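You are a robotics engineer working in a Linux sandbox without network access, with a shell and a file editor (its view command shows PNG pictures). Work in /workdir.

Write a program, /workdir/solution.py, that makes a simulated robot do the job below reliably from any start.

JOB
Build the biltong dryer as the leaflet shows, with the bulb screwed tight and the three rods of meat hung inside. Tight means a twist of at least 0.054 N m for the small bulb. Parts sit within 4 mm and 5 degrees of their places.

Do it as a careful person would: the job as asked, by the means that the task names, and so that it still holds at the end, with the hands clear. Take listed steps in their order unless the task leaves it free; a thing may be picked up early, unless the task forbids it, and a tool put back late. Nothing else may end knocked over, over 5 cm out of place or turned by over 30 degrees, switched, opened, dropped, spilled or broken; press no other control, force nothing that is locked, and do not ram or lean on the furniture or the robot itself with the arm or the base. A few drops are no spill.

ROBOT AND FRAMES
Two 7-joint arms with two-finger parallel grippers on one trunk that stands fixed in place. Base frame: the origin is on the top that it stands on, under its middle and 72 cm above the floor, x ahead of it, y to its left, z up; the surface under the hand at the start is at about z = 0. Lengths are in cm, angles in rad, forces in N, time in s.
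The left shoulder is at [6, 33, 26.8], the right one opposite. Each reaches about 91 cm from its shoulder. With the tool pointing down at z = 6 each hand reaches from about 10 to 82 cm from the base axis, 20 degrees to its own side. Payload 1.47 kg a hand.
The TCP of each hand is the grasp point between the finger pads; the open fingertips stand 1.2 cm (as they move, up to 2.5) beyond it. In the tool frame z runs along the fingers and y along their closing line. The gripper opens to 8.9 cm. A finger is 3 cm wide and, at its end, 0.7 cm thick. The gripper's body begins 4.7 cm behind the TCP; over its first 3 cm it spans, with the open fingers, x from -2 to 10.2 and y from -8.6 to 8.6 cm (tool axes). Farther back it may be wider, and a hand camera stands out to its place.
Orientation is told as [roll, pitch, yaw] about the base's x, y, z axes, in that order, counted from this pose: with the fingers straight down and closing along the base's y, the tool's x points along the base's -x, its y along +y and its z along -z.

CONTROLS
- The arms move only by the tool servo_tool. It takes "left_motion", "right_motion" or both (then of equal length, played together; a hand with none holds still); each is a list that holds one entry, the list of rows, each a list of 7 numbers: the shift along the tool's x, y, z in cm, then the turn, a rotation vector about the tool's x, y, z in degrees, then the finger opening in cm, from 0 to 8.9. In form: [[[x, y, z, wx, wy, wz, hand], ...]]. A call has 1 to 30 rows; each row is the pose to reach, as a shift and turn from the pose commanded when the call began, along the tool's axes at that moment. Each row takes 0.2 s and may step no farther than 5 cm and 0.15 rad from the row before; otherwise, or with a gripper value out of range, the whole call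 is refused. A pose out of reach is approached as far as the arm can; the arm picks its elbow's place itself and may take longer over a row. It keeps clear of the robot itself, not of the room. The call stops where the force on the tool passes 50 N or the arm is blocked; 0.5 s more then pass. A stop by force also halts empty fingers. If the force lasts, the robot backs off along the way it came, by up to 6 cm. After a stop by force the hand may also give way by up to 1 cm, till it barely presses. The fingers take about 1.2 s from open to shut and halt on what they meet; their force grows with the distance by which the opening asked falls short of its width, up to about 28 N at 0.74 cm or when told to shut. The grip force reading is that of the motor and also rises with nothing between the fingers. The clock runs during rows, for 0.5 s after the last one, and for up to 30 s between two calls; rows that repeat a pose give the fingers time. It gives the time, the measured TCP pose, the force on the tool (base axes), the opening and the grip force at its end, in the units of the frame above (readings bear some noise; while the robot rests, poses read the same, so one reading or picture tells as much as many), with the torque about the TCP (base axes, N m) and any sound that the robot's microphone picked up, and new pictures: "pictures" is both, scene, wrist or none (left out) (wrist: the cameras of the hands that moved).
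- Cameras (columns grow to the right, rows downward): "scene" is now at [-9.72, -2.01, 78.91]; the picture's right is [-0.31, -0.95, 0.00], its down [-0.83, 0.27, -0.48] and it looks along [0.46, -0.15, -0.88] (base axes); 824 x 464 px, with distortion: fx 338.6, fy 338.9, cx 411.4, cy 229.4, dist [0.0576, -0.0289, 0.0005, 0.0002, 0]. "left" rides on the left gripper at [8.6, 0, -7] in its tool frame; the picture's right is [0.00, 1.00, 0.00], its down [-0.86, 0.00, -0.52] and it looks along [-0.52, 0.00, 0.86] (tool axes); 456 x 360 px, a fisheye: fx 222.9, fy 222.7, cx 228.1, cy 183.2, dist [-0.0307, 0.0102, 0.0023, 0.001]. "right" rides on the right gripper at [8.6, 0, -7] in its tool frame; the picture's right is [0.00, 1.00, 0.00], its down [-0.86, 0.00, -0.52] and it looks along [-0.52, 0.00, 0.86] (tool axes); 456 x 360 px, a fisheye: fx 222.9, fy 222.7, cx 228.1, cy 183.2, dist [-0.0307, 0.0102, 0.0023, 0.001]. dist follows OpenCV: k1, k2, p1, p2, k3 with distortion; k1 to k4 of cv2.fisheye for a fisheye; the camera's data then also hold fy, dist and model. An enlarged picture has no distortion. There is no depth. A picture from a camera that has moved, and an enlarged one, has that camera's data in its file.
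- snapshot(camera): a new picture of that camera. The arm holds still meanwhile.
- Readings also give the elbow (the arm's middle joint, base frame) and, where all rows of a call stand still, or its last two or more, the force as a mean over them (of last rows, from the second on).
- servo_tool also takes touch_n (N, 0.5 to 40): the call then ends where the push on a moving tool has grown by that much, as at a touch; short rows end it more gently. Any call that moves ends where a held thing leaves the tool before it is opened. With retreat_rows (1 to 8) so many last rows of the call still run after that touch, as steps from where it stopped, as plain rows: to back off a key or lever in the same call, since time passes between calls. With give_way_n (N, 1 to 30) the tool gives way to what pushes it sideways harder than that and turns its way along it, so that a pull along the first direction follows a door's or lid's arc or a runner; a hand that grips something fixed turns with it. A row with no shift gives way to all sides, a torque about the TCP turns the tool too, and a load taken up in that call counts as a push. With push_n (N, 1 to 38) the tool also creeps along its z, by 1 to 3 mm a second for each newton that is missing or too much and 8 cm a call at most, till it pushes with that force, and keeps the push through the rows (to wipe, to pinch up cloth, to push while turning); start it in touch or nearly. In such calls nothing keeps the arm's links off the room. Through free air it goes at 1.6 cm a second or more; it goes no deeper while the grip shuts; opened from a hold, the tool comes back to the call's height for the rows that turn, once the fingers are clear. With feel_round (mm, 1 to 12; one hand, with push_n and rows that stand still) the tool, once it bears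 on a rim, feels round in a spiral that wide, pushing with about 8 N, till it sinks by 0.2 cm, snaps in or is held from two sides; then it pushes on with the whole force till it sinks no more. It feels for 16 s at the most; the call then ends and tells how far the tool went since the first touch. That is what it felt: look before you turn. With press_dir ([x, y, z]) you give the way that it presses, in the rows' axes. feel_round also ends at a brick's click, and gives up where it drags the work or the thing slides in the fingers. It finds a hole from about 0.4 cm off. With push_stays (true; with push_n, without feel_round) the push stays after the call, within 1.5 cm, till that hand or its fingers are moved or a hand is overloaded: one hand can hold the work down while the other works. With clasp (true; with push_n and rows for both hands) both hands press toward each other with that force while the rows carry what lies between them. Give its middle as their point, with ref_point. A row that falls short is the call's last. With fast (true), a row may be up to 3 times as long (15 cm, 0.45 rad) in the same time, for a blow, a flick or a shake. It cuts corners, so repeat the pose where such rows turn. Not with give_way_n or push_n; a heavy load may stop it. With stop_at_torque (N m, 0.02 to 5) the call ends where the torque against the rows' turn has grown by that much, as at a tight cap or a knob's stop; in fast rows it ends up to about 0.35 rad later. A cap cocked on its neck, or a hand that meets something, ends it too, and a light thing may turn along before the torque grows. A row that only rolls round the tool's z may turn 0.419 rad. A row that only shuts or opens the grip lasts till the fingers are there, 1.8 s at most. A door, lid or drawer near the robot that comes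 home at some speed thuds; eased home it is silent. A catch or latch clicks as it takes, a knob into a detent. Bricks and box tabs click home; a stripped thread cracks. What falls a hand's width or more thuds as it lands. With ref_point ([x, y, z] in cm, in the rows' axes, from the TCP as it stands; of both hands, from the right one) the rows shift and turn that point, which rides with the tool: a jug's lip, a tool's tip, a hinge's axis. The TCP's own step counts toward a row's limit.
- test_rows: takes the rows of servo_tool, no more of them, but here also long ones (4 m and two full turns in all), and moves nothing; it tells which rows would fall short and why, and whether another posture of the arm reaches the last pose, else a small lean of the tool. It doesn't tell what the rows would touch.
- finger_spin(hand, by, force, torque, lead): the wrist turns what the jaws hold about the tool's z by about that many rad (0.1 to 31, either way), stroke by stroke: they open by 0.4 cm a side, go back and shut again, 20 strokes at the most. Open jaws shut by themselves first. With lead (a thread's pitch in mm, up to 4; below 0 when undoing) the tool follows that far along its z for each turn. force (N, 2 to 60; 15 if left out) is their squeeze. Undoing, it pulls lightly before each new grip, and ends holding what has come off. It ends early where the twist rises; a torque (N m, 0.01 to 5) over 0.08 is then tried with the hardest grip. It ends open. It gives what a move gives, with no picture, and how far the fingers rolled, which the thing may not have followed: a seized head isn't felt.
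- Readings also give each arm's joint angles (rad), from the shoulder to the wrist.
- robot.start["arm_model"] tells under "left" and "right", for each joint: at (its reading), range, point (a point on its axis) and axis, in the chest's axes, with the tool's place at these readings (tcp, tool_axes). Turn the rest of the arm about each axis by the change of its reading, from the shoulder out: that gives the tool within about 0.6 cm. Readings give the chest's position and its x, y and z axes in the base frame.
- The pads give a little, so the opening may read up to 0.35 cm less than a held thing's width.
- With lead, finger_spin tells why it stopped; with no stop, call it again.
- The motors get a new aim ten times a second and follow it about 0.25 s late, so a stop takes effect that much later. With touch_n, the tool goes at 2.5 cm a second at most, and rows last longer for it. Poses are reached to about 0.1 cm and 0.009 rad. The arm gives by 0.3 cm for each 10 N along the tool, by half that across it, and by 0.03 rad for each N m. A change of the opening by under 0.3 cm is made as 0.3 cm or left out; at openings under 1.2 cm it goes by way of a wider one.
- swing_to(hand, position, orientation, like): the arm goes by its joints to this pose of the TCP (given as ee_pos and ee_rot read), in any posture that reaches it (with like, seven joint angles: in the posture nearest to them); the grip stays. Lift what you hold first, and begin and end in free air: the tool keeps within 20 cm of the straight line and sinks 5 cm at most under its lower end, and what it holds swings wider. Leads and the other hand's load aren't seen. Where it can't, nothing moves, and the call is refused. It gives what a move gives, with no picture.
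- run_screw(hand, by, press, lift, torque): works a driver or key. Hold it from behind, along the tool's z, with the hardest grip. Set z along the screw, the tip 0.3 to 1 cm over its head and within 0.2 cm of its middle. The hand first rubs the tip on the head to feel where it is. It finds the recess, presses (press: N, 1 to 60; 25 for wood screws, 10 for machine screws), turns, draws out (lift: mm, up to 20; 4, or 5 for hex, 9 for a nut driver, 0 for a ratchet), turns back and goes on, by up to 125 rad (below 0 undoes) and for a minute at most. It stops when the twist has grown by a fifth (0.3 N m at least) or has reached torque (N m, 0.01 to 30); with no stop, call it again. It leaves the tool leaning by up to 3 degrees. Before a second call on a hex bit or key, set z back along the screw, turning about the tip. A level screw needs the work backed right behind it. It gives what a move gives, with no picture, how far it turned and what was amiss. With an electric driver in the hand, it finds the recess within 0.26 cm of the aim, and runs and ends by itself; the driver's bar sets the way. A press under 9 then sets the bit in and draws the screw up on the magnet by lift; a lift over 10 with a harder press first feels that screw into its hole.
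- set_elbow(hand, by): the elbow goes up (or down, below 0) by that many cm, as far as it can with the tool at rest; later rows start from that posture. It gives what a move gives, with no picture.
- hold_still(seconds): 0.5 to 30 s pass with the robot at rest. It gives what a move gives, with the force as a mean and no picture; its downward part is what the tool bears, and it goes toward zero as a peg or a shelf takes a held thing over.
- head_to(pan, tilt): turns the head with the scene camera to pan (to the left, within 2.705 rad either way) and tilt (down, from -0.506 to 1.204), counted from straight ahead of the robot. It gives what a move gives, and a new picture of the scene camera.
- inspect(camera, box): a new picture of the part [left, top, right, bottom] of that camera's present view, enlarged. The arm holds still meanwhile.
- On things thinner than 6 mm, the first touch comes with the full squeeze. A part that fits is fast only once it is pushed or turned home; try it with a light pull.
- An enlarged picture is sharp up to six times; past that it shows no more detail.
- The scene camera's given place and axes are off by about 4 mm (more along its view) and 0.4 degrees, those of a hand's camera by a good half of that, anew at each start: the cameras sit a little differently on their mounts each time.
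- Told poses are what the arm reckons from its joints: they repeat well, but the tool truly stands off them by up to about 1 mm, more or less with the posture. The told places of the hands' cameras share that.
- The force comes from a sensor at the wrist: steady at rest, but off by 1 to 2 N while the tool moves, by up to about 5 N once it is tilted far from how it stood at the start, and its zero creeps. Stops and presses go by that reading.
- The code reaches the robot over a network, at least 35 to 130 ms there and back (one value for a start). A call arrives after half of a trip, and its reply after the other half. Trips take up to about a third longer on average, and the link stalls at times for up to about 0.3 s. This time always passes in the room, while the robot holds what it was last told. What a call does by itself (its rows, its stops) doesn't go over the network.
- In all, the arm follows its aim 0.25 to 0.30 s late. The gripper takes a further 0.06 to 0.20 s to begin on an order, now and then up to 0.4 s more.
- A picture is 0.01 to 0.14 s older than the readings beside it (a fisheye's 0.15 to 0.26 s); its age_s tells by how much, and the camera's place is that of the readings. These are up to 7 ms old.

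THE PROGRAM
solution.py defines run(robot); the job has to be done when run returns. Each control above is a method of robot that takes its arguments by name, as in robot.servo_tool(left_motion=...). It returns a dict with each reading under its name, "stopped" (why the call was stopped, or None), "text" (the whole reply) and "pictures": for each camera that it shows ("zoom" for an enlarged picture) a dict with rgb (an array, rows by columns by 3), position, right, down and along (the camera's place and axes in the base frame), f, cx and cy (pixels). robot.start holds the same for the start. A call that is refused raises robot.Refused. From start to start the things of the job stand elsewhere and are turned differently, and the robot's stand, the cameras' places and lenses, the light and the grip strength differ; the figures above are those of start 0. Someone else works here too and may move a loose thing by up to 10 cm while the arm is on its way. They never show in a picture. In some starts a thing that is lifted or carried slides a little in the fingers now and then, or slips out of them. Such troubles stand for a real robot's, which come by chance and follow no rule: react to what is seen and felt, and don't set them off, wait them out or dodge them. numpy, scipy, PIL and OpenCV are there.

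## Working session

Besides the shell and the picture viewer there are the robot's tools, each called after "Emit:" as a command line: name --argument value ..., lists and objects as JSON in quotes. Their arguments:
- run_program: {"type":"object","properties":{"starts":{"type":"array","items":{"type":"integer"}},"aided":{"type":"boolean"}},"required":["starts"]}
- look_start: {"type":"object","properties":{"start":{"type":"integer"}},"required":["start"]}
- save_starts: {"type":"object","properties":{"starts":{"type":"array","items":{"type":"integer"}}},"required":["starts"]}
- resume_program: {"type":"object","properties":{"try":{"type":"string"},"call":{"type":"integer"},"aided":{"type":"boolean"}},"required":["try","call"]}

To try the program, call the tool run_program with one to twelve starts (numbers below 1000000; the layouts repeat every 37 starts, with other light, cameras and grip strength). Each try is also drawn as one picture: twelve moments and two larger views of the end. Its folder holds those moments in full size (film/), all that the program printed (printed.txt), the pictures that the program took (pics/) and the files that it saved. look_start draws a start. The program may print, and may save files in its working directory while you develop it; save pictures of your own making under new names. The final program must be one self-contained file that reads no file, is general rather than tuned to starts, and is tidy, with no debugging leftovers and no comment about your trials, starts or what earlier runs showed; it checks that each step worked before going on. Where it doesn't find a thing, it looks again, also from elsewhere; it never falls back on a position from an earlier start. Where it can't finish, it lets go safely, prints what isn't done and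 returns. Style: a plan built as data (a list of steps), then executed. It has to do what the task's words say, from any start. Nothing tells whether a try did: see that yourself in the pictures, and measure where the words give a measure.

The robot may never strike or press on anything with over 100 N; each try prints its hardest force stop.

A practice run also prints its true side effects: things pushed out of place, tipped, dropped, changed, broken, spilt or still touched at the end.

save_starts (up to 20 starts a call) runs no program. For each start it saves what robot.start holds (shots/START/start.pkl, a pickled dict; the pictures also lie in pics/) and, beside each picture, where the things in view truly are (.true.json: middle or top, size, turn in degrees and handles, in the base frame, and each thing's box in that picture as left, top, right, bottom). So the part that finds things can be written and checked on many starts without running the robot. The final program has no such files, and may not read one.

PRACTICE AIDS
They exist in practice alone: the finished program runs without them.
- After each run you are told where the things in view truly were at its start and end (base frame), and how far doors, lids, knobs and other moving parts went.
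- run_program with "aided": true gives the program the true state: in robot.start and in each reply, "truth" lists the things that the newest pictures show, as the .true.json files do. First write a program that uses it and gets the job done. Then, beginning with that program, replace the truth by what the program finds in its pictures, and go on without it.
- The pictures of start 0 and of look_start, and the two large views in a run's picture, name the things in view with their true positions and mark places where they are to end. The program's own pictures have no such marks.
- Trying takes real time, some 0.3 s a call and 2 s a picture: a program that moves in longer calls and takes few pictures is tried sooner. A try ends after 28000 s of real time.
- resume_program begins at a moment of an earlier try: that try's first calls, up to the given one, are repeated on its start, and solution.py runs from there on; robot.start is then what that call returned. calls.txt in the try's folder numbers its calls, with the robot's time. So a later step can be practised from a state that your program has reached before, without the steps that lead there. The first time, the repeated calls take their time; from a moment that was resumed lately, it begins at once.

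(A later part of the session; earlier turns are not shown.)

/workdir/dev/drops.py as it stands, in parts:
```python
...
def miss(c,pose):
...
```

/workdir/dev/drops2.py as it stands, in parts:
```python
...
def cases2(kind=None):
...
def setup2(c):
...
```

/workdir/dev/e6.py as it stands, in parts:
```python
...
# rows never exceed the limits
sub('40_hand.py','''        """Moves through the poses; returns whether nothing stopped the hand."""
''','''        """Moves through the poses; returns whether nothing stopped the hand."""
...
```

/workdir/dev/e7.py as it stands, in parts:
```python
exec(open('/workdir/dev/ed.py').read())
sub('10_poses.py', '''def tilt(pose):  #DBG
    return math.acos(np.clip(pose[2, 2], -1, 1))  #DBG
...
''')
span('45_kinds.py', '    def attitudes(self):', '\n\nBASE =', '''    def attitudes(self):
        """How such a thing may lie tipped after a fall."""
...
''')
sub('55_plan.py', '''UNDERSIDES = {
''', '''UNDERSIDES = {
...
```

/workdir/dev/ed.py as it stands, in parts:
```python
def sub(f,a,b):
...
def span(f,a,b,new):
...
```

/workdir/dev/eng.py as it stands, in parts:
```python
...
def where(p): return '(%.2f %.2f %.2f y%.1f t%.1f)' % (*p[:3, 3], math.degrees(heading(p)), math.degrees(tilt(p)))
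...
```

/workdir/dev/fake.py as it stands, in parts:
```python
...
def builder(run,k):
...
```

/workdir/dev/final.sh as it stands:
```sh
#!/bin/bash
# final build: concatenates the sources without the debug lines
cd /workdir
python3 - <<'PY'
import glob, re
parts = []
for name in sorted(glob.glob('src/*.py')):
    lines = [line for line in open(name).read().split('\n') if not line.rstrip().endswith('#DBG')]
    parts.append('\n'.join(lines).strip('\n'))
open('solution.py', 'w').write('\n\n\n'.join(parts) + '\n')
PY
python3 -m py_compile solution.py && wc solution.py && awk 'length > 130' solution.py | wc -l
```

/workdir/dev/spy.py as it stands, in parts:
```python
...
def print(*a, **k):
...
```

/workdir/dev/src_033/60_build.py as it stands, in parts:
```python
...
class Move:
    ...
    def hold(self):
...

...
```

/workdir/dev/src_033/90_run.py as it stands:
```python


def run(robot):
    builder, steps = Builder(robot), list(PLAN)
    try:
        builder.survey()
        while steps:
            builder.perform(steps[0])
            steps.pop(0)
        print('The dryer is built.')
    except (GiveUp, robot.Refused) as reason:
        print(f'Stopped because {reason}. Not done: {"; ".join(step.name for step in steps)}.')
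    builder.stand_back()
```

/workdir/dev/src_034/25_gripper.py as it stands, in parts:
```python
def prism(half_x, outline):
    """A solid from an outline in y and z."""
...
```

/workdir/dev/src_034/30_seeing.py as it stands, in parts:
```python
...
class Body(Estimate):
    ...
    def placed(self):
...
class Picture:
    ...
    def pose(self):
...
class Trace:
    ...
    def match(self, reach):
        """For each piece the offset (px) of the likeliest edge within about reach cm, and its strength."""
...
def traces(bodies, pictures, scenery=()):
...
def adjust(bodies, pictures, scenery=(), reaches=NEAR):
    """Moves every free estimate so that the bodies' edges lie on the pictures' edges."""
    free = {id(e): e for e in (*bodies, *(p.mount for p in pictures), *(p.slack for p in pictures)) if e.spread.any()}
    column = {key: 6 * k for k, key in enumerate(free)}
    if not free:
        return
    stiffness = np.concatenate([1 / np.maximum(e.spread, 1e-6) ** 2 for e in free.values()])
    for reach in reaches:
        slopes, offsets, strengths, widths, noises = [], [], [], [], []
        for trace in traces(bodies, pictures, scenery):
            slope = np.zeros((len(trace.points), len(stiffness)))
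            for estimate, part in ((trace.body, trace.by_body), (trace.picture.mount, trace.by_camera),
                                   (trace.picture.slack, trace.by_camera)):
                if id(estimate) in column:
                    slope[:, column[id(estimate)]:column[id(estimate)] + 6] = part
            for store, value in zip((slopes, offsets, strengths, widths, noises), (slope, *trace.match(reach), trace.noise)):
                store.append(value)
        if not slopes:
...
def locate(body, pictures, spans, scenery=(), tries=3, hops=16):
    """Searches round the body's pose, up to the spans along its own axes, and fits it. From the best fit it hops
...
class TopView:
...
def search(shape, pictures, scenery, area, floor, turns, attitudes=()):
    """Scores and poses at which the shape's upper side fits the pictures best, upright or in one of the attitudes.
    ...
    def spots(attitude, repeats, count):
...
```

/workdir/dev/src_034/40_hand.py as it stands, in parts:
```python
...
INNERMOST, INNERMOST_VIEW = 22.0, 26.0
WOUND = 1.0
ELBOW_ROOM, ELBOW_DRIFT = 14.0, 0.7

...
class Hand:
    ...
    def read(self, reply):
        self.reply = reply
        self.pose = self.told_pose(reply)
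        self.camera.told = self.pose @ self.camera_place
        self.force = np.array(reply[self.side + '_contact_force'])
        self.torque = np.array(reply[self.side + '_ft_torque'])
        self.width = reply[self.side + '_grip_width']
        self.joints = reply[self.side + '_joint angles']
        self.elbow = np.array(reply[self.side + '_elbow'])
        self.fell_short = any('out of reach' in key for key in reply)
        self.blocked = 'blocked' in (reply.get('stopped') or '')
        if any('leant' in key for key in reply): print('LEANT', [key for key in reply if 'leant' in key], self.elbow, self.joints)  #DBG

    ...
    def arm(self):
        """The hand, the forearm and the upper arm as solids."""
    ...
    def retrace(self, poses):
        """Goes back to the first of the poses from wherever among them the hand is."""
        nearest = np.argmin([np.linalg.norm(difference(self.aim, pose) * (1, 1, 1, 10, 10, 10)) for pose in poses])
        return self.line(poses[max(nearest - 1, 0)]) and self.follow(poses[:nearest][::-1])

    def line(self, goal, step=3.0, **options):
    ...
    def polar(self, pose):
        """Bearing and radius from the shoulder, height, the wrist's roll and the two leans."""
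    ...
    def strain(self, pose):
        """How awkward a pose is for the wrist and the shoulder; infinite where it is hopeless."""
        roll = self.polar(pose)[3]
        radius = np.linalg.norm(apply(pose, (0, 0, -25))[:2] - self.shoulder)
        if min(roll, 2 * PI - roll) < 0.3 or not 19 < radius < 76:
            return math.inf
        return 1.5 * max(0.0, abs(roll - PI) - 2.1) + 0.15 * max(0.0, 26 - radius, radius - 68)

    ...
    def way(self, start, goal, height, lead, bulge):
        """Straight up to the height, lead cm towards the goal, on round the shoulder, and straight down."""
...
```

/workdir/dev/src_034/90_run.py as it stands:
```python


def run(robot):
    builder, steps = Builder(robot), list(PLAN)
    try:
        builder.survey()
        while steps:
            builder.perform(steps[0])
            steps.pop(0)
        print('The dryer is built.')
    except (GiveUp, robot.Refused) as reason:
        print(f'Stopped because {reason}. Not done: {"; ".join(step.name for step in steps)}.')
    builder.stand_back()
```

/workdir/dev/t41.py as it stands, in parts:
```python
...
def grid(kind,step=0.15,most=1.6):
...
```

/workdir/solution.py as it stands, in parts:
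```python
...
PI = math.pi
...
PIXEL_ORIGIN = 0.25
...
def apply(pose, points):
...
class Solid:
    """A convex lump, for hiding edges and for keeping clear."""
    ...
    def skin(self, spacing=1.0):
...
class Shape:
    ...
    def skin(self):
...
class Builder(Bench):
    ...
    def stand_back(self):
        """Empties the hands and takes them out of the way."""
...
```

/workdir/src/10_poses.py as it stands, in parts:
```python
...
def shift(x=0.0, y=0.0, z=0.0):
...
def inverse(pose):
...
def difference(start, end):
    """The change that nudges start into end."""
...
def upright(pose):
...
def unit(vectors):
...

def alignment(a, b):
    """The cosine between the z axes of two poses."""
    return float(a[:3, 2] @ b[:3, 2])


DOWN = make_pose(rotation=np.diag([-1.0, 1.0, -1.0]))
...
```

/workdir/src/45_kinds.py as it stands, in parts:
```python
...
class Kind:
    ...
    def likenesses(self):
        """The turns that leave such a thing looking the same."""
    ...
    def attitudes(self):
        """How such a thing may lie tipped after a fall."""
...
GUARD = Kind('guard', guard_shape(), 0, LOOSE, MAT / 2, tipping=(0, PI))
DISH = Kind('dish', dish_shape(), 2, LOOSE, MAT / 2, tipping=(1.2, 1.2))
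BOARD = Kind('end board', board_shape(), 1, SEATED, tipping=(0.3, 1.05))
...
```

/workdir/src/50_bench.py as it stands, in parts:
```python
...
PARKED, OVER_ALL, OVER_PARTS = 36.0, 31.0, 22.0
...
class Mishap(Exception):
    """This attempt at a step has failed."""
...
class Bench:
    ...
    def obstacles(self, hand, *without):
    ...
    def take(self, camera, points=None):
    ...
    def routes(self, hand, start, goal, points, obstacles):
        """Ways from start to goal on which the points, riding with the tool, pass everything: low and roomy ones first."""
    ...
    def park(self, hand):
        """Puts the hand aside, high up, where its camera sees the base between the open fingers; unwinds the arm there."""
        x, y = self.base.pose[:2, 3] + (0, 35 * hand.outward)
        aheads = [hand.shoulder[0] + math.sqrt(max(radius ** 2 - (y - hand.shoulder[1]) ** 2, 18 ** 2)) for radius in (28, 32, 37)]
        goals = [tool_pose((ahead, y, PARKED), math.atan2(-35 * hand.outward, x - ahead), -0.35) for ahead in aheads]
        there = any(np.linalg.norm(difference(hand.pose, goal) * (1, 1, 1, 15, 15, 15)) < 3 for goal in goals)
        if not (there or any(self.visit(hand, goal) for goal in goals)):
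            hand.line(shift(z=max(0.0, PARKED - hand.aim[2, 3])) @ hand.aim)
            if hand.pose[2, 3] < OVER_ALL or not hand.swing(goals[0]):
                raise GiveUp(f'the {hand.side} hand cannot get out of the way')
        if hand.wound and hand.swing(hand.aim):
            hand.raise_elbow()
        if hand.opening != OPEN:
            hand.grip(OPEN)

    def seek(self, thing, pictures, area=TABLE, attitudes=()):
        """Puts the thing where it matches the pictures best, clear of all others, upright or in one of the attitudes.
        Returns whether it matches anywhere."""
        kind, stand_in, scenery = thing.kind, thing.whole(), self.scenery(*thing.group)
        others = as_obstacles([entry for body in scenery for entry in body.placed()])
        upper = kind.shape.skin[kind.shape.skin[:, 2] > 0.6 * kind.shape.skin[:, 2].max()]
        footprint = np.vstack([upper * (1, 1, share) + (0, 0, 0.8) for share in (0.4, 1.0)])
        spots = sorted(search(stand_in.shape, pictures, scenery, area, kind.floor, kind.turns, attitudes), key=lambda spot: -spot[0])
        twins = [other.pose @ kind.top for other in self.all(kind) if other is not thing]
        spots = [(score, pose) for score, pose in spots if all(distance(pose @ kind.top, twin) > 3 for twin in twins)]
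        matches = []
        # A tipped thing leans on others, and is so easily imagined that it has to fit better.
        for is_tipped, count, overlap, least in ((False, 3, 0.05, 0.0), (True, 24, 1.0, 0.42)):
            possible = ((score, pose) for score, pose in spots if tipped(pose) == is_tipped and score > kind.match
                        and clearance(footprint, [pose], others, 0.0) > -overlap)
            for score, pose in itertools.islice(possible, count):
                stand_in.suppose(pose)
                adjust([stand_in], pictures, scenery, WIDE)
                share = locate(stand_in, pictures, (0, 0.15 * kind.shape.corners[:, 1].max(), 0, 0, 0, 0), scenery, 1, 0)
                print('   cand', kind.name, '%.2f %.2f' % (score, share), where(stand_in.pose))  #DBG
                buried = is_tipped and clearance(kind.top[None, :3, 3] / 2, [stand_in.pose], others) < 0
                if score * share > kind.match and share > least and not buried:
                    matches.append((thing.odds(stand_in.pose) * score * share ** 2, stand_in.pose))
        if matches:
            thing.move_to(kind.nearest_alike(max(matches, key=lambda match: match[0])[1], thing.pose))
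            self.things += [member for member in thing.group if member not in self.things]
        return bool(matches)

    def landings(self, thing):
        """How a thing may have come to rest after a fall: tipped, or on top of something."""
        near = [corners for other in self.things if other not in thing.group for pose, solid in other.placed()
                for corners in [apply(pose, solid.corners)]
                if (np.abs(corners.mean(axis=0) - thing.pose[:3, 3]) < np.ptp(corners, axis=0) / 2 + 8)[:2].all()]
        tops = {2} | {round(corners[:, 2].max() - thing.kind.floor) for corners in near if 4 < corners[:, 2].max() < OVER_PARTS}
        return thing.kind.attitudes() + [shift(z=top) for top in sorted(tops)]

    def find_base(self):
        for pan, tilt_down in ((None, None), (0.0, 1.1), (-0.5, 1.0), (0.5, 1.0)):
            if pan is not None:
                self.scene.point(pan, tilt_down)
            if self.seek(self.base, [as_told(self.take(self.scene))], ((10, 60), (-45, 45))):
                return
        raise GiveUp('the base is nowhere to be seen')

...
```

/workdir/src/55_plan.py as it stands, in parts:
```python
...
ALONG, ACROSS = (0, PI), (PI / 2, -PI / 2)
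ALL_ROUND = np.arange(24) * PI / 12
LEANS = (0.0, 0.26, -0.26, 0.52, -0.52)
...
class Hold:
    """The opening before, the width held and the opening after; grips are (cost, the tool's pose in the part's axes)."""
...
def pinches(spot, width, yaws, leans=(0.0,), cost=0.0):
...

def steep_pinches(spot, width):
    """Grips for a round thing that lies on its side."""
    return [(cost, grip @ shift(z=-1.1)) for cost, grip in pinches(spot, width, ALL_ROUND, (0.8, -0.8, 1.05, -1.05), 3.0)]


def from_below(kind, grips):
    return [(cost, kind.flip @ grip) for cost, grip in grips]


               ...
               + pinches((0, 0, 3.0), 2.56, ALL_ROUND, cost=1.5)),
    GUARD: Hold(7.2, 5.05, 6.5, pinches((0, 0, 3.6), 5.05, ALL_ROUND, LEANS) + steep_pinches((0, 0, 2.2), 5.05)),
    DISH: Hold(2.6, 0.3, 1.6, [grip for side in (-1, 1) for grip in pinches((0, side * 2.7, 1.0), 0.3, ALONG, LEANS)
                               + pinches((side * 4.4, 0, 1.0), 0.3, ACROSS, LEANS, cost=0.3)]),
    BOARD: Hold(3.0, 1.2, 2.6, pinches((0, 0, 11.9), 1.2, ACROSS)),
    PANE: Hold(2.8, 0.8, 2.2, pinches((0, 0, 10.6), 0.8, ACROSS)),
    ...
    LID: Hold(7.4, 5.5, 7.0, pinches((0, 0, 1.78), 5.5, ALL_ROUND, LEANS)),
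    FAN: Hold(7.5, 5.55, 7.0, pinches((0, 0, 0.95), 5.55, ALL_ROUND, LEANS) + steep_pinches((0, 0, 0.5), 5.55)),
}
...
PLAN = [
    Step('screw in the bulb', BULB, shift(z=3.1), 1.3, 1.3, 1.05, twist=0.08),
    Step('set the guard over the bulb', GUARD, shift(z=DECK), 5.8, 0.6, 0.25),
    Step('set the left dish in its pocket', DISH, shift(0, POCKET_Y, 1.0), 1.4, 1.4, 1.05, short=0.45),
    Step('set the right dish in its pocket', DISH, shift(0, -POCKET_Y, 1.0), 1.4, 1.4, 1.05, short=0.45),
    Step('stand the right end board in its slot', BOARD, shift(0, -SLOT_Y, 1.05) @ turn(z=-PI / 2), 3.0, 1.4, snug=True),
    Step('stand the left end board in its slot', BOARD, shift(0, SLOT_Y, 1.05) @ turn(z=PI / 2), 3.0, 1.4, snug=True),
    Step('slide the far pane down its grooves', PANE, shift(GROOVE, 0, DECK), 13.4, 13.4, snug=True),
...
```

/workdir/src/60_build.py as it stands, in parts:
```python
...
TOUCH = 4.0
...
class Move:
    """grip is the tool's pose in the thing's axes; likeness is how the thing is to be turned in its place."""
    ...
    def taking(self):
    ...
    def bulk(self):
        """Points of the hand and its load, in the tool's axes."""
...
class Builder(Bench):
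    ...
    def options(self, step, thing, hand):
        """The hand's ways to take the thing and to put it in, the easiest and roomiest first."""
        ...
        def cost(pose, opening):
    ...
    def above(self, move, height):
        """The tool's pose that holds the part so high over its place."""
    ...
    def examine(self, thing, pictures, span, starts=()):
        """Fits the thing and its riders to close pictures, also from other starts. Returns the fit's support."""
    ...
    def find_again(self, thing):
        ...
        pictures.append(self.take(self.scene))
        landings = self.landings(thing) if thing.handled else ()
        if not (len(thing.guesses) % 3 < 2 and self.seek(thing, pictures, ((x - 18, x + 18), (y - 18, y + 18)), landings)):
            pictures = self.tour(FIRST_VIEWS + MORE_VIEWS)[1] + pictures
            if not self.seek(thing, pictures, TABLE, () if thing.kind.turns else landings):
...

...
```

```bash
cd /workdir && python3 - <<'E'
exec(open('dev/ed.py').read())
sub('45_kinds.py', "tipping=(1.2, 1.2))", "tipping=(1.65, 1.2))")
span('55_plan.py', "def steep_pinches", "def from_below", '''def steep_pinches(spot, width, yaws):
    """Grips for a thing that lies on its side."""
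    return [(cost, grip @ shift(z=-1.1)) for cost, grip in pinches(spot, width, yaws, (0.8, -0.8, 1.05, -1.05), 3.0)]


def wall_pinches(side):
    """Grips on the dish's long wall and short wall on that side."""
    return (pinches((0, side * 2.7, 1.0), 0.3, ALONG, LEANS) + pinches((side * 4.4, 0, 1.0), 0.3, ACROSS, LEANS, cost=0.3)
            + steep_pinches((side * 4.4, 0, 0.4), 0.3, ACROSS))


''')
span('55_plan.py', "    DISH: Hold(2.6", "    BOARD: Hold", "    DISH: Hold(2.6, 0.3, 1.6, wall_pinches(-1) + wall_pinches(1)),\n")
sub('55_plan.py', "steep_pinches((0, 0, 2.2), 5.05)", "steep_pinches((0, 0, 2.2), 5.05, ALL_ROUND)")
sub('55_plan.py', "steep_pinches((0, 0, 0.5), 5.55)", "steep_pinches((0, 0, 0.5), 5.55, ALL_ROUND)")
E
cat > dev/t50.py <<'E'
exec(open('/workdir/dev/drops2.py').read())
import builtins
for run,k,name in (('034_start11',3,'dish'),):
    c=[c for c in cases2(name) if c['run']==run and c['k']==k][0]
    b,th,pics=setup2(c); x,y=c['guess'][:2,3]; th.handled=True; th.pose=upright(shift(z=-th.pose[2,3])@th.pose)
    b.seek(th,pics,((x-18,x+18),(y-18,y+18)),b.landings(th)); print(where(th.pose),miss(c,th.pose))
    for h in b.hands: b.park(h)
    print([[where(m.taking@inverse(DOWN)) for m in b.options(PLAN[k],th,h)] for h in b.hands])
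E
python3 dev/t50.py | tail -32
```

```text
   cand dish 0.21 0.39 (28.57 8.69 2.59 y-85.6 t1.9)
   cand dish 0.17 0.40 (29.87 9.37 0.27 y97.9 t3.2)
   cand dish 0.45 0.61 (30.70 9.89 3.56 y-88.1 t89.4)
   cand dish 0.44 0.48 (27.30 8.74 2.49 y-75.2 t61.7)
   cand dish 0.43 0.66 (30.82 9.26 3.45 y-88.3 t89.6)
   cand dish 0.43 0.49 (27.30 8.74 2.50 y104.8 t61.6)
   cand dish 0.41 0.53 (28.17 9.32 3.35 y-71.6 t91.7)
   cand dish 0.41 0.29 (27.14 9.93 4.80 y33.6 t80.3)
   cand dish 0.40 0.54 (28.29 8.59 3.22 y-70.4 t91.6)
   cand dish 0.39 0.30 (27.18 8.57 5.01 y37.8 t75.5)
   cand dish 0.39 0.52 (28.16 9.36 3.35 y-72.5 t91.7)
   cand dish 0.38 0.49 (28.26 8.59 3.21 y-70.4 t92.3)
   cand dish 0.36 0.66 (30.82 9.26 3.45 y-88.5 t89.6)
   cand dish 0.36 0.66 (30.82 9.26 3.44 y92.2 t89.6)
   cand dish 0.36 0.50 (28.27 8.59 3.21 y-70.0 t92.3)
   cand dish 0.35 0.62 (30.71 9.88 3.56 y-88.1 t89.4)
   cand dish 0.35 0.47 (27.21 9.27 2.59 y-75.0 t61.7)
   cand dish 0.35 0.45 (27.25 8.47 2.09 y103.0 t61.1)
   cand dish 0.34 0.48 (27.24 9.10 2.55 y104.4 t61.5)
   cand dish 0.34 0.54 (28.29 8.57 3.24 y-69.4 t91.5)
   cand dish 0.34 0.66 (30.82 9.25 3.44 y-87.7 t89.6)
   cand dish 0.34 0.49 (27.30 8.74 2.49 y-75.1 t61.7)
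   cand dish 0.34 0.38 (28.24 9.26 4.42 y49.2 t93.4)
   cand dish 0.33 0.33 (26.94 10.00 5.03 y23.0 t75.1)
   cand dish 0.33 0.41 (28.31 8.68 3.45 y91.3 t91.9)
   cand dish 0.32 0.45 (27.99 10.30 3.60 y-68.3 t91.3)
(30.82 9.26 3.45 y-88.3 t89.6) (np.float64(0.0692089134590991), 0.6248019371676037)
[['(27.21 8.20 6.14 y-102.6 t87.5)', '(27.70 4.16 3.60 y-173.2 t44.4)', '(27.70 4.16 3.60 y6.8 t44.4)'], ['(27.21 8.20 6.14 y-102.6 t87.5)', '(27.08 8.18 6.14 y-116.5 t85.5)', '(26.16 12.72 4.90 y-173.2 t44.4)', '(26.16 12.72 4.90 y6.8 t44.4)', '(27.70 4.16 3.60 y-173.2 t44.4)', '(26.63 12.78 5.06 y8.0 t30.6)', '(28.17 4.22 3.76 y8.0 t30.6)', '(27.70 4.16 3.60 y6.8 t44.4)']]
```

```bash
cd /workdir && python3 - <<'E'
exec(open('dev/ed.py').read())
sub('40_hand.py', """        roll = self.polar(pose)[3]
        radius = np.linalg.norm(apply(pose, (0, 0, -25))[:2] - self.shoulder)
        if min(roll, 2 * PI - roll) < 0.3 or not 19 < radius < 76:
""", """        roll, wrist = self.polar(pose)[3], apply(pose, (0, 0, -25))
        radius = np.linalg.norm(wrist[:2] - self.shoulder)
        if min(roll, 2 * PI - roll) < 0.3 or not 19 < radius < 76 or wrist[2] < LOWEST_WRIST:
""")
sub('40_hand.py', "WOUND = 1.0\n", "LOWEST_WRIST = 16.0\nWOUND = 1.0\n")
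span('90_run.py', "    except (GiveUp, robot.Refused) as reason:", "    builder.stand_back()", """    except Exception as reason:
        print(f'Stopped: {reason}. Not done: {"; ".join(step.name for step in steps)}.')
""")
E
python3 dev/t50.py | tail -1; dev/final.sh; awk 'length > 130 {print FILENAME": "FNR": "length}' solution.py; python3 -m pyflakes solution.py 2>&1 | head; awk 'length > 120' solution.py | wc -l
```

```text
[['(27.70 4.16 3.60 y-173.2 t44.4)', '(27.70 4.16 3.60 y6.8 t44.4)'], ['(26.16 12.72 4.90 y-173.2 t44.4)', '(26.16 12.72 4.90 y6.8 t44.4)', '(27.70 4.16 3.60 y-173.2 t44.4)', '(26.63 12.78 5.06 y8.0 t30.6)', '(28.17 4.22 3.76 y8.0 t30.6)', '(27.70 4.16 3.60 y6.8 t44.4)']]
 1761  9893 83472 solution.py
7
solution.py: 824: 132
solution.py: 990: 135
solution.py: 1179: 131
solution.py: 1198: 133
solution.py: 1451: 131
solution.py: 1470: 133
solution.py: 1489: 132
python3.13: No module named pyflakes
39
```

```bash
cd /workdir && grep -nE '^.{121,}$' src/*.py | grep -v '#DBG$' | cut -d: -f1,3- | sed 's#src/##'; python3 - <<'E'
import ast,re,collections
s=open('/workdir/solution.py').read(); t=ast.parse(s)
names=collections.Counter(re.findall(r'\w+',s))
defs=set()
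for n in ast.walk(t):
    if isinstance(n,(ast.FunctionDef,ast.ClassDef)): defs.add(n.name)
    if isinstance(n,ast.Name) and isinstance(n.ctx,ast.Store): defs.add(n.id)
    if isinstance(n,ast.Attribute) and isinstance(n.ctx,ast.Store): defs.add(n.attr)
    if isinstance(n,ast.arg): defs.add(n.arg)
print([d for d in defs if names[d]<2])
loads={n.attr for n in ast.walk(t) if isinstance(n,ast.Attribute) and isinstance(n.ctx,ast.Load)}
print({n.attr for n in ast.walk(t) if isinstance(n,ast.Attribute) and isinstance(n.ctx,ast.Store)}-loads)
E
```

```text
25_gripper.py:        solids += [prism(0.8, [(side * (pad + y), tip + z) for y, z in rib]), prism(1.5, [(side * y, z) for y, z in elbow])]
25_gripper.py:    return np.vstack([solid.skin(0.5) for solid in solids[:3] + solids[4:5]] + [solid.skin(1.2) for solid in solids[3:]])
25_gripper.py:    return [(inverse(pose), solid, (points.min(axis=0), points.max(axis=0))) for (pose, solid), points in zip(placed, corners)]
30_seeing.py:        return np.stack([data['f'] * x + data['cx'], data.get('fy', data['f']) * y + data['cy']], axis=-1) - PIXEL_ORIGIN
30_seeing.py:            for store, value in zip((slopes, offsets, strengths, widths, noises), (slope, *trace.match(reach), trace.noise)):
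30_seeing.py:        index = np.clip(np.rint((grid.astype(np.float32) @ slope.T.astype(np.float32) - offsets[0]) / step), 0, len(offsets) - 1)
30_seeing.py:        inside = sum(seen * np.clip(0.5 + np.minimum(cool - tint[0], tint[1] - cool) / 0.06, 0, 1) for seen, cool in self.layers)
30_seeing.py:    radius = max(np.linalg.norm(apply(attitude, shape.corners)[:, :2], axis=1).max() for attitude in (np.eye(4), *attitudes))
30_seeing.py:            edges = sum(under(view(round(2 * point[2]) / 2).edges, point, spin) * complex(direction * spin).conjugate() ** 2
40_hand.py:        links = [Solid(np.vstack([ball + self.elbow, ball + end])) for end in (apply(self.pose, (0, 0, -28)), (*self.shoulder, 27))]
40_hand.py:            last = min(change[3:], change[3:] - 2 * PI * unit(change[3:]), key=lambda vector: np.linalg.norm(vector - last))
40_hand.py:        """Goes to the goal by the joints, into the arm's plain posture. The tool strays on the way. Returns whether it went."""
40_hand.py:        if np.linalg.norm(start[:2, 3] - self.aim[:2, 3]) < 12 and np.allclose(start[:3, :3], self.aim[:3, :3], atol=0.05):
45_kinds.py:        return min((pose @ likeness for likeness in self.likenesses()), key=lambda alike: np.linalg.norm(difference(alike, other)[3:]))
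45_kinds.py:    """Its riders stand in or on it and go where it goes. Its guesses are where searches have put it since it was lost."""
45_kinds.py:        """How readily it is believed to be there: less so tipped, far from where it fell, or where it was sought in vain."""
50_bench.py:        """Ways from start to goal on which the points, riding with the tool, pass everything: low and roomy ones first."""
50_bench.py:        """Puts the hand aside, high up, where its camera sees the base between the open fingers; unwinds the arm there."""
50_bench.py:        aheads = [hand.shoulder[0] + math.sqrt(max(radius ** 2 - (y - hand.shoulder[1]) ** 2, 18 ** 2)) for radius in (28, 32, 37)]
50_bench.py:        spots = sorted(search(stand_in.shape, pictures, scenery, area, kind.floor, kind.turns, attitudes), key=lambda spot: -spot[0])
50_bench.py:                share = locate(stand_in, pictures, (0, 0.15 * kind.shape.corners[:, 1].max(), 0, 0, 0, 0), scenery, 1, 0)
50_bench.py:        tops = {2} | {round(corners[:, 2].max() - thing.kind.floor) for corners in near if 4 < corners[:, 2].max() < OVER_PARTS}
55_plan.py:    """The opening before, the width held and the opening after; grips are (cost, the tool's pose in the part's axes)."""
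55_plan.py:    return (pinches((0, side * 2.7, 1.0), 0.3, ALONG, LEANS) + pinches((side * 4.4, 0, 1.0), 0.3, ACROSS, LEANS, cost=0.3)
55_plan.py:    GUARD: Hold(7.2, 5.05, 6.5, pinches((0, 0, 3.6), 5.05, ALL_ROUND, LEANS) + steep_pinches((0, 0, 2.2), 5.05, ALL_ROUND)),
55_plan.py:    FAN: Hold(7.5, 5.55, 7.0, pinches((0, 0, 0.95), 5.55, ALL_ROUND, LEANS) + steep_pinches((0, 0, 0.5), 5.55, ALL_ROUND)),
55_plan.py:    Step('stand the right end board in its slot', BOARD, shift(0, -SLOT_Y, 1.05) @ turn(z=-PI / 2), 3.0, 1.4, snug=True),
60_build.py:NUDGES = ((0, 0), (0, 0), (0, 0.15), (0, -0.15), (0.1, 0), (-0.1, 0), (0.12, 0.15), (-0.12, -0.15), (0.12, -0.15), (-0.12, 0.15),
60_build.py:            own_cost += sum(np.linalg.norm(difference(grip, tried) * (1, 1, 1, 4, 4, 4)) < 2 for tried in thing.tried_grips)
60_build.py:                rated.append((own_cost + cost(taking, hold.opening) + placing_cost, Move(step, thing, hand, hold, grip, likeness)))
60_build.py:                goings = self.routes(hand, move.taking, self.above(move, step.entry + 1.2), move.bulk(), self.obstacles(hand, thing))
60_build.py:        return self.take(camera, np.vstack([shifted for thing in things for shifted in (thing.corners - 1.0, thing.corners + 1.0)]))
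60_build.py:        if not (len(thing.guesses) % 3 < 2 and self.seek(thing, pictures, ((x - 18, x + 18), (y - 18, y + 18)), landings)):
60_build.py:        """Goes from over the thing down to it, looking on the way. Returns whether it stayed there and nothing was met."""
60_build.py:            share = min(self.examine(thing.holder, [self.take(hand.camera), scene], 1.0), self.examine(thing, [own], 0.3))
60_build.py:        if share < sure or alignment(expected, thing.pose) < 0 or not hand.line(move.taking @ shift(z=-4.5), 0.5, touch_n=TOUCH):
60_build.py:        raise Mishap(f'the {thing.kind.name} ' + ('was not where it had been' if thing.lost else 'lies the other way up'))
60_build.py:        return (move.hold is HOLDS[DISH] and move.thing.handled and not self.carried and bool(move.hand.reply['stopped'])
60_build.py:        for action in [self.put_back] * bool(self.carried) + [functools.partial(self.park, hand) for hand in self.hands]:
['force']
{'force', 'torque'}
```

```bash
cd /workdir && cp -r src dev/src_pre_tidy && cat > dev/e8.py <<'E'
exec(open('/workdir/dev/ed.py').read())
f='25_gripper.py'
sub(f,"""        solids += [prism(0.8, [(side * (pad + y), tip + z) for y, z in rib]), prism(1.5, [(side * y, z) for y, z in elbow])]
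""","""        solids += [prism(0.8, [(side * (pad + y), tip + z) for y, z in rib]),
                   prism(1.5, [(side * y, z) for y, z in elbow])]
""")
sub(f,"""    return np.vstack([solid.skin(0.5) for solid in solids[:3] + solids[4:5]] + [solid.skin(1.2) for solid in solids[3:]])
""","""    fine = solids[:3] + solids[4:5]
    return np.vstack([solid.skin(0.5) for solid in fine] + [solid.skin(1.2) for solid in solids[3:]])
""")
sub(f,"""    return [(inverse(pose), solid, (points.min(axis=0), points.max(axis=0))) for (pose, solid), points in zip(placed, corners)]""",
"""    return [(inverse(pose), solid, (points.min(axis=0), points.max(axis=0)))
            for (pose, solid), points in zip(placed, corners)]""")
f='30_seeing.py'
sub(f,"""        return np.stack([data['f'] * x + data['cx'], data.get('fy', data['f']) * y + data['cy']], axis=-1) - PIXEL_ORIGIN
""","""        columns, rows = data['f'] * x + data['cx'], data.get('fy', data['f']) * y + data['cy']
        return np.stack([columns, rows], axis=-1) - PIXEL_ORIGIN
""")
span(f,"        slopes, offsets, strengths, widths, noises = [], [], [], [], []","        for trace in traces(bodies","        equations = []\n")
span(f,"            for store, value in zip((slopes","        pull = ","""            equations.append((slope, *trace.match(reach), trace.noise))
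        if not equations:
            return
        slope, offset, strength, width, noise = map(np.concatenate, zip(*equations))
""")
sub(f,"""        index = np.clip(np.rint((grid.astype(np.float32) @ slope.T.astype(np.float32) - offsets[0]) / step), 0, len(offsets) - 1)
""","""        moved = grid.astype(np.float32) @ slope.T.astype(np.float32)
        index = np.clip(np.rint((moved - offsets[0]) / step), 0, len(offsets) - 1)
""")
sub(f,"""/ 0.06, 0, 1) for seen, cool in self.layers)""","""/ 0.06, 0, 1)
                     for seen, cool in self.layers)""")
sub(f,"""axis=1).max() for attitude in (np.eye(4), *attitudes))""","""axis=1).max()
                 for attitude in (np.eye(4), *attitudes))""")
sub(f,"""point, spin) * complex(direction * spin).conjugate() ** 2
                        for point, direction in pieces)""","""point, spin)
                        * complex(direction * spin).conjugate() ** 2 for point, direction in pieces)""")
f='40_hand.py'
sub(f,"""        links = [Solid(np.vstack([ball + self.elbow, ball + end])) for end in (apply(self.pose, (0, 0, -28)), (*self.shoulder, 27))]
""","""        ends = (apply(self.pose, (0, 0, -28)), (*self.shoulder, 27))
        links = [Solid(np.vstack([ball + self.elbow, ball + end])) for end in ends]
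""")
sub(f,"""            last = min(change[3:], change[3:] - 2 * PI * unit(change[3:]), key=lambda vector: np.linalg.norm(vector - last))
""","""            either_way = (change[3:], change[3:] - 2 * PI * unit(change[3:]))
            last = min(either_way, key=lambda vector: np.linalg.norm(vector - last))
""")
sub(f,"Goes to the goal by the joints, into the arm's plain posture. The tool strays on the way. Returns whether it went.",
      "Goes by the joints into the arm's plain posture at the goal, straying on the way. Returns whether it went.")
sub(f,"""        if np.linalg.norm(start[:2, 3] - self.aim[:2, 3]) < 12 and np.allclose(start[:3, :3], self.aim[:3, :3], atol=0.05):
""","""        close_by = np.linalg.norm(start[:2, 3] - self.aim[:2, 3]) < 12
        if close_by and np.allclose(start[:3, :3], self.aim[:3, :3], atol=0.05):
""")
sub(f,"""        self.force = np.array(reply[self.side + '_contact_force'])
        self.torque = np.array(reply[self.side + '_ft_torque'])
""","")
f='45_kinds.py'
sub(f,"""self.likenesses()), key=lambda alike""","""self.likenesses()),
                   key=lambda alike""")
sub(f,"Its riders stand in or on it and go where it goes. Its guesses are where searches have put it since it was lost.",
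      "Its riders stand in or on it and go where it goes. Its guesses are where searches for it have ended so far.")
sub(f,"How readily it is believed to be there: less so tipped, far from where it fell, or where it was sought in vain.",
      "How likely it is there: less so tipped, far from where it fell, or where it has been sought in vain.")
f='50_bench.py'
sub(f,"Ways from start to goal on which the points, riding with the tool, pass everything: low and roomy ones first.",
      "Ways to the goal on which the points, riding with the tool, pass everything: low and roomy ones first.")
sub(f,"Puts the hand aside, high up, where its camera sees the base between the open fingers; unwinds the arm there.",
      "Puts the hand aside, high up, where its camera sees the base between the open fingers, and unwinds the arm.")
sub(f,"""18 ** 2)) for radius in (28, 32, 37)]""","""18 ** 2))
                  for radius in (28, 32, 37)]""")
sub(f,"""        spots = sorted(search(stand_in.shape, pictures, scenery, area, kind.floor, kind.turns, attitudes), key=lambda spot: -spot[0])
""","""        spots = search(stand_in.shape, pictures, scenery, area, kind.floor, kind.turns, attitudes)
        spots.sort(key=lambda spot: -spot[0])
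""")
sub(f,"""                share = locate(stand_in, pictures, (0, 0.15 * kind.shape.corners[:, 1].max(), 0, 0, 0, 0), scenery, 1, 0)
""","""                share = locate(stand_in, pictures, lengthwise, scenery, 1, 0)
""")
sub(f,"""        matches = []
""","""        matches, lengthwise = [], (0, 0.15 * kind.shape.corners[:, 1].max(), 0, 0, 0, 0)
""")
span(f,"        near = [corners for other in self.things","\n    def find_base","""        tops = {2}
        for other in self.things:
            for corners in (apply(pose, solid.corners) for pose, solid in other.placed()):
                (*low, _), (*high, top) = corners.min(axis=0), corners.max(axis=0)
                aside = np.abs(np.clip(thing.pose[:2, 3], low, high) - thing.pose[:2, 3]).max()
                if other not in thing.group and aside < 8 and 4 < top < OVER_PARTS:
                    tops.add(round(top - thing.kind.floor))
        return thing.kind.attitudes() + [shift(z=top) for top in sorted(tops)]
""")
f='55_plan.py'
sub(f,"The opening before, the width held and the opening after; grips are (cost, the tool's pose in the part's axes).",
      "The opening before, the width held, the opening after; grips are (cost, the tool's pose in the part's axes).")
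sub(f,"""    return (pinches((0, side * 2.7, 1.0), 0.3, ALONG, LEANS) + pinches(""","""    return (pinches((0, side * 2.7, 1.0), 0.3, ALONG, LEANS)
            + pinches(""")
sub(f,"""5.05, ALL_ROUND, LEANS) + steep_pinches(""","""5.05, ALL_ROUND, LEANS)
                + steep_pinches(""")
sub(f,"""5.55, ALL_ROUND, LEANS) + steep_pinches(""","""5.55, ALL_ROUND, LEANS)
              + steep_pinches(""")
sub(f,"'stand the right end board in its slot'","'stand the right board in its slot'")
sub(f,"'stand the left end board in its slot'","'stand the left board in its slot'")
f='60_build.py'
sub(f,"""(0.12, -0.15), (-0.12, 0.15),
          (0, 0.3)""","""
          (0.12, -0.15), (-0.12, 0.15), (0, 0.3)""")
sub(f,"(-0.12, -0.15), \n","(-0.12, -0.15),\n")
sub(f,"""            own_cost += sum(np.linalg.norm(difference(grip, tried) * (1, 1, 1, 4, 4, 4)) < 2 for tried in thing.tried_grips)
""","""            own_cost += sum(separation(grip, tried, 4) < 2 for tried in thing.tried_grips)
""")
sub(f,"""                rated.append((own_cost + cost(taking, hold.opening) + placing_cost, Move(step, thing, hand, hold, grip, likeness)))
""","""                rating = own_cost + cost(taking, hold.opening) + placing_cost
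                rated.append((rating, Move(step, thing, hand, hold, grip, likeness)))
""")
sub(f,"""                goings = self.routes(hand, move.taking, self.above(move, step.entry + 1.2), move.bulk(), self.obstacles(hand, thing))
""","""                goings = self.routes(hand, move.taking, self.above(move, step.entry + 1.2), move.bulk(),
                                     self.obstacles(hand, thing))
""")
sub(f,"""        return self.take(camera, np.vstack([shifted for thing in things for shifted in (thing.corners - 1.0, thing.corners + 1.0)]))
""","""        return self.take(camera, np.vstack([thing.corners + margin for thing in things for margin in (-1.0, 1.0)]))
""")
sub(f,"""        landings = self.landings(thing) if thing.handled else ()
        if not (len(thing.guesses) % 3 < 2 and self.seek(thing, pictures, ((x - 18, x + 18), (y - 18, y + 18)), landings)):
""","""        around, landings = ((x - 18, x + 18), (y - 18, y + 18)), self.landings(thing) if thing.handled else ()
        if not (len(thing.guesses) % 3 < 2 and self.seek(thing, pictures, around, landings)):
""")
sub(f,"Goes from over the thing down to it, looking on the way. Returns whether it stayed there and nothing was met.",
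      "Goes down to the thing, looking on the way. Returns whether it lay as expected and nothing was met.")
sub(f,"""            share = min(self.examine(thing.holder, [self.take(hand.camera), scene], 1.0), self.examine(thing, [own], 0.3))
""","""            share = min(self.examine(thing.holder, [self.take(hand.camera), scene], 1.0),
                        self.examine(thing, [own], 0.3))
""")
sub(f,"""        if share < sure or alignment(expected, thing.pose) < 0 or not hand.line(move.taking @ shift(z=-4.5), 0.5, touch_n=TOUCH):
            return False
""","""        if share < sure or alignment(expected, thing.pose) < 0:
            return False
        if not hand.line(move.taking @ shift(z=-4.5), 0.5, touch_n=TOUCH):
            return False
""")
sub(f,"""        raise Mishap(f'the {thing.kind.name} ' + ('was not where it had been' if thing.lost else 'lies the other way up'))
""","""        trouble = 'was not where it had been' if thing.lost else 'lies the other way up'
        raise Mishap(f'the {thing.kind.name} {trouble}')
""")
sub(f,"""not self.carried and bool(move.hand.reply['stopped'])
                and 1.1""","""not self.carried
                and bool(move.hand.reply['stopped']) and 1.1""")
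sub(f,"""        for action in [self.put_back] * bool(self.carried) + [functools.partial(self.park, hand) for hand in self.hands]:
""","""        actions = [self.put_back] if self.carried else []
        for action in actions + [functools.partial(self.park, hand) for hand in self.hands]:
""")
sub('10_poses.py','''def alignment(a, b):''','''def separation(a, b, lever):
    """How far two poses are apart, a turn counting as at the end of that lever."""
    return float(np.linalg.norm(difference(a, b) * np.repeat((1, lever), 3)))


def alignment(a, b):''')
sub('40_hand.py',"np.linalg.norm(difference(self.aim, pose) * (1, 1, 1, 10, 10, 10))","separation(self.aim, pose, 10)")
sub('50_bench.py',"np.linalg.norm(difference(hand.pose, goal) * (1, 1, 1, 15, 15, 15))","separation(hand.pose, goal, 15)")
E
python3 dev/e8.py && dev/final.sh && awk 'length > 120' solution.py; grep -n "def adjust" -A32 solution.py; grep -n "#" solution.py
```

```text
 1788  9889 83765 solution.py
0
        """Puts the hand aside, high up, where its camera sees the base between the open fingers, and unwinds the arm."""
616:def adjust(bodies, pictures, scenery=(), reaches=NEAR):
617-    """Moves every free estimate so that the bodies' edges lie on the pictures' edges."""
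618-    free = {id(e): e for e in (*bodies, *(p.mount for p in pictures), *(p.slack for p in pictures)) if e.spread.any()}
619-    column = {key: 6 * k for k, key in enumerate(free)}
620-    if not free:
621-        return
622-    stiffness = np.concatenate([1 / np.maximum(e.spread, 1e-6) ** 2 for e in free.values()])
623-    for reach in reaches:
624-        equations = []
625-        for trace in traces(bodies, pictures, scenery):
626-            slope = np.zeros((len(trace.points), len(stiffness)))
627-            for estimate, part in ((trace.body, trace.by_body), (trace.picture.mount, trace.by_camera),
628-                                   (trace.picture.slack, trace.by_camera)):
629-                if id(estimate) in column:
630-                    slope[:, column[id(estimate)]:column[id(estimate)] + 6] = part
631-            equations.append((slope, *trace.match(reach), trace.noise))
632-        if not equations:
633-            return
634-        slope, offset, strength, width, noise = map(np.concatenate, zip(*equations))
635-        pull = np.concatenate([difference(e.pose, e.prior) for e in free.values()])
636-        change = np.zeros(len(stiffness))
637-        for tight in (1.0, 0.7, 0.5, 0.5):
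638-            miss = (offset - slope @ change) / np.maximum(width * tight, noise)
639-            weight = strength / (1 + miss ** 2 / 2) ** 2 / (2 * noise) ** 2
640-            change = np.linalg.solve(slope.T @ (slope * weight[:, None]) + np.diag(stiffness),
641-                                     slope.T @ (weight * offset) + stiffness * pull)
642-        for key, estimate in free.items():
643-            estimate.pose = nudged(estimate.pose, change[column[key]:column[key] + 6])
644-
645-
646-def support(body, pictures, scenery=()):
647-    """The share of the body's edge pieces in view that lie on an edge, and their number."""
648-    hits = []
22:# ---------------------------------------------------------------- poses
117:# ---------------------------------------------------------------- shapes
308:# ---------------------------------------------------------------- the kit's parts, each standing on z = 0
473:# ---------------------------------------------------------------- fitting shapes to pictures
762:# ---------------------------------------------------------------- cameras and arms
963:# ---------------------------------------------------------------- kinds of things
1088:# ---------------------------------------------------------------- the bench: what stands where
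1094:# Ways round: how far to go straight at first, and how far to swing out.
1098:# Views for the left hand, mirrored for the right: offset from the base's middle, bearing, elevation, distance.
1216:        # A tipped thing leans on others, and is so easily imagined that it has to fit better.
1301:# ---------------------------------------------------------------- the plan
1398:# ---------------------------------------------------------------- building
```

```bash
cd /workdir && python3 - <<'E'
exec(open('dev/ed.py').read())
sub('50_bench.py',"Puts the hand aside, high up, where its camera sees the base between the open fingers, and unwinds the arm.","Puts the hand aside, high up, where its camera sees the base between the fingers, and unwinds the arm.")
E
dev/y.sh < dev/body_drop2.py && python3 dev/t20.py 031_start13 | cut -c1-100 | tail -4; rm -rf dev/src_035; cp -r src dev/src_035
```

```text
031_start13 9 rod right 0.4s coming 31 top 25 going 35 bottom max 19.9 maxstep 3.2 0.13
031_start13 10 rod right 0.3s coming 21 top 25 going 23 bottom max 17.6 maxstep 3.9 0.00
031_start13 11 lid right 0.9s coming 38 top 25 going 38 bottom max 18.6 maxstep 3.6 0.13
031_start13 12 fan left 2.6s coming 15 top 36 going 30 bottom max 20.5 maxstep 3.8 0.07
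```

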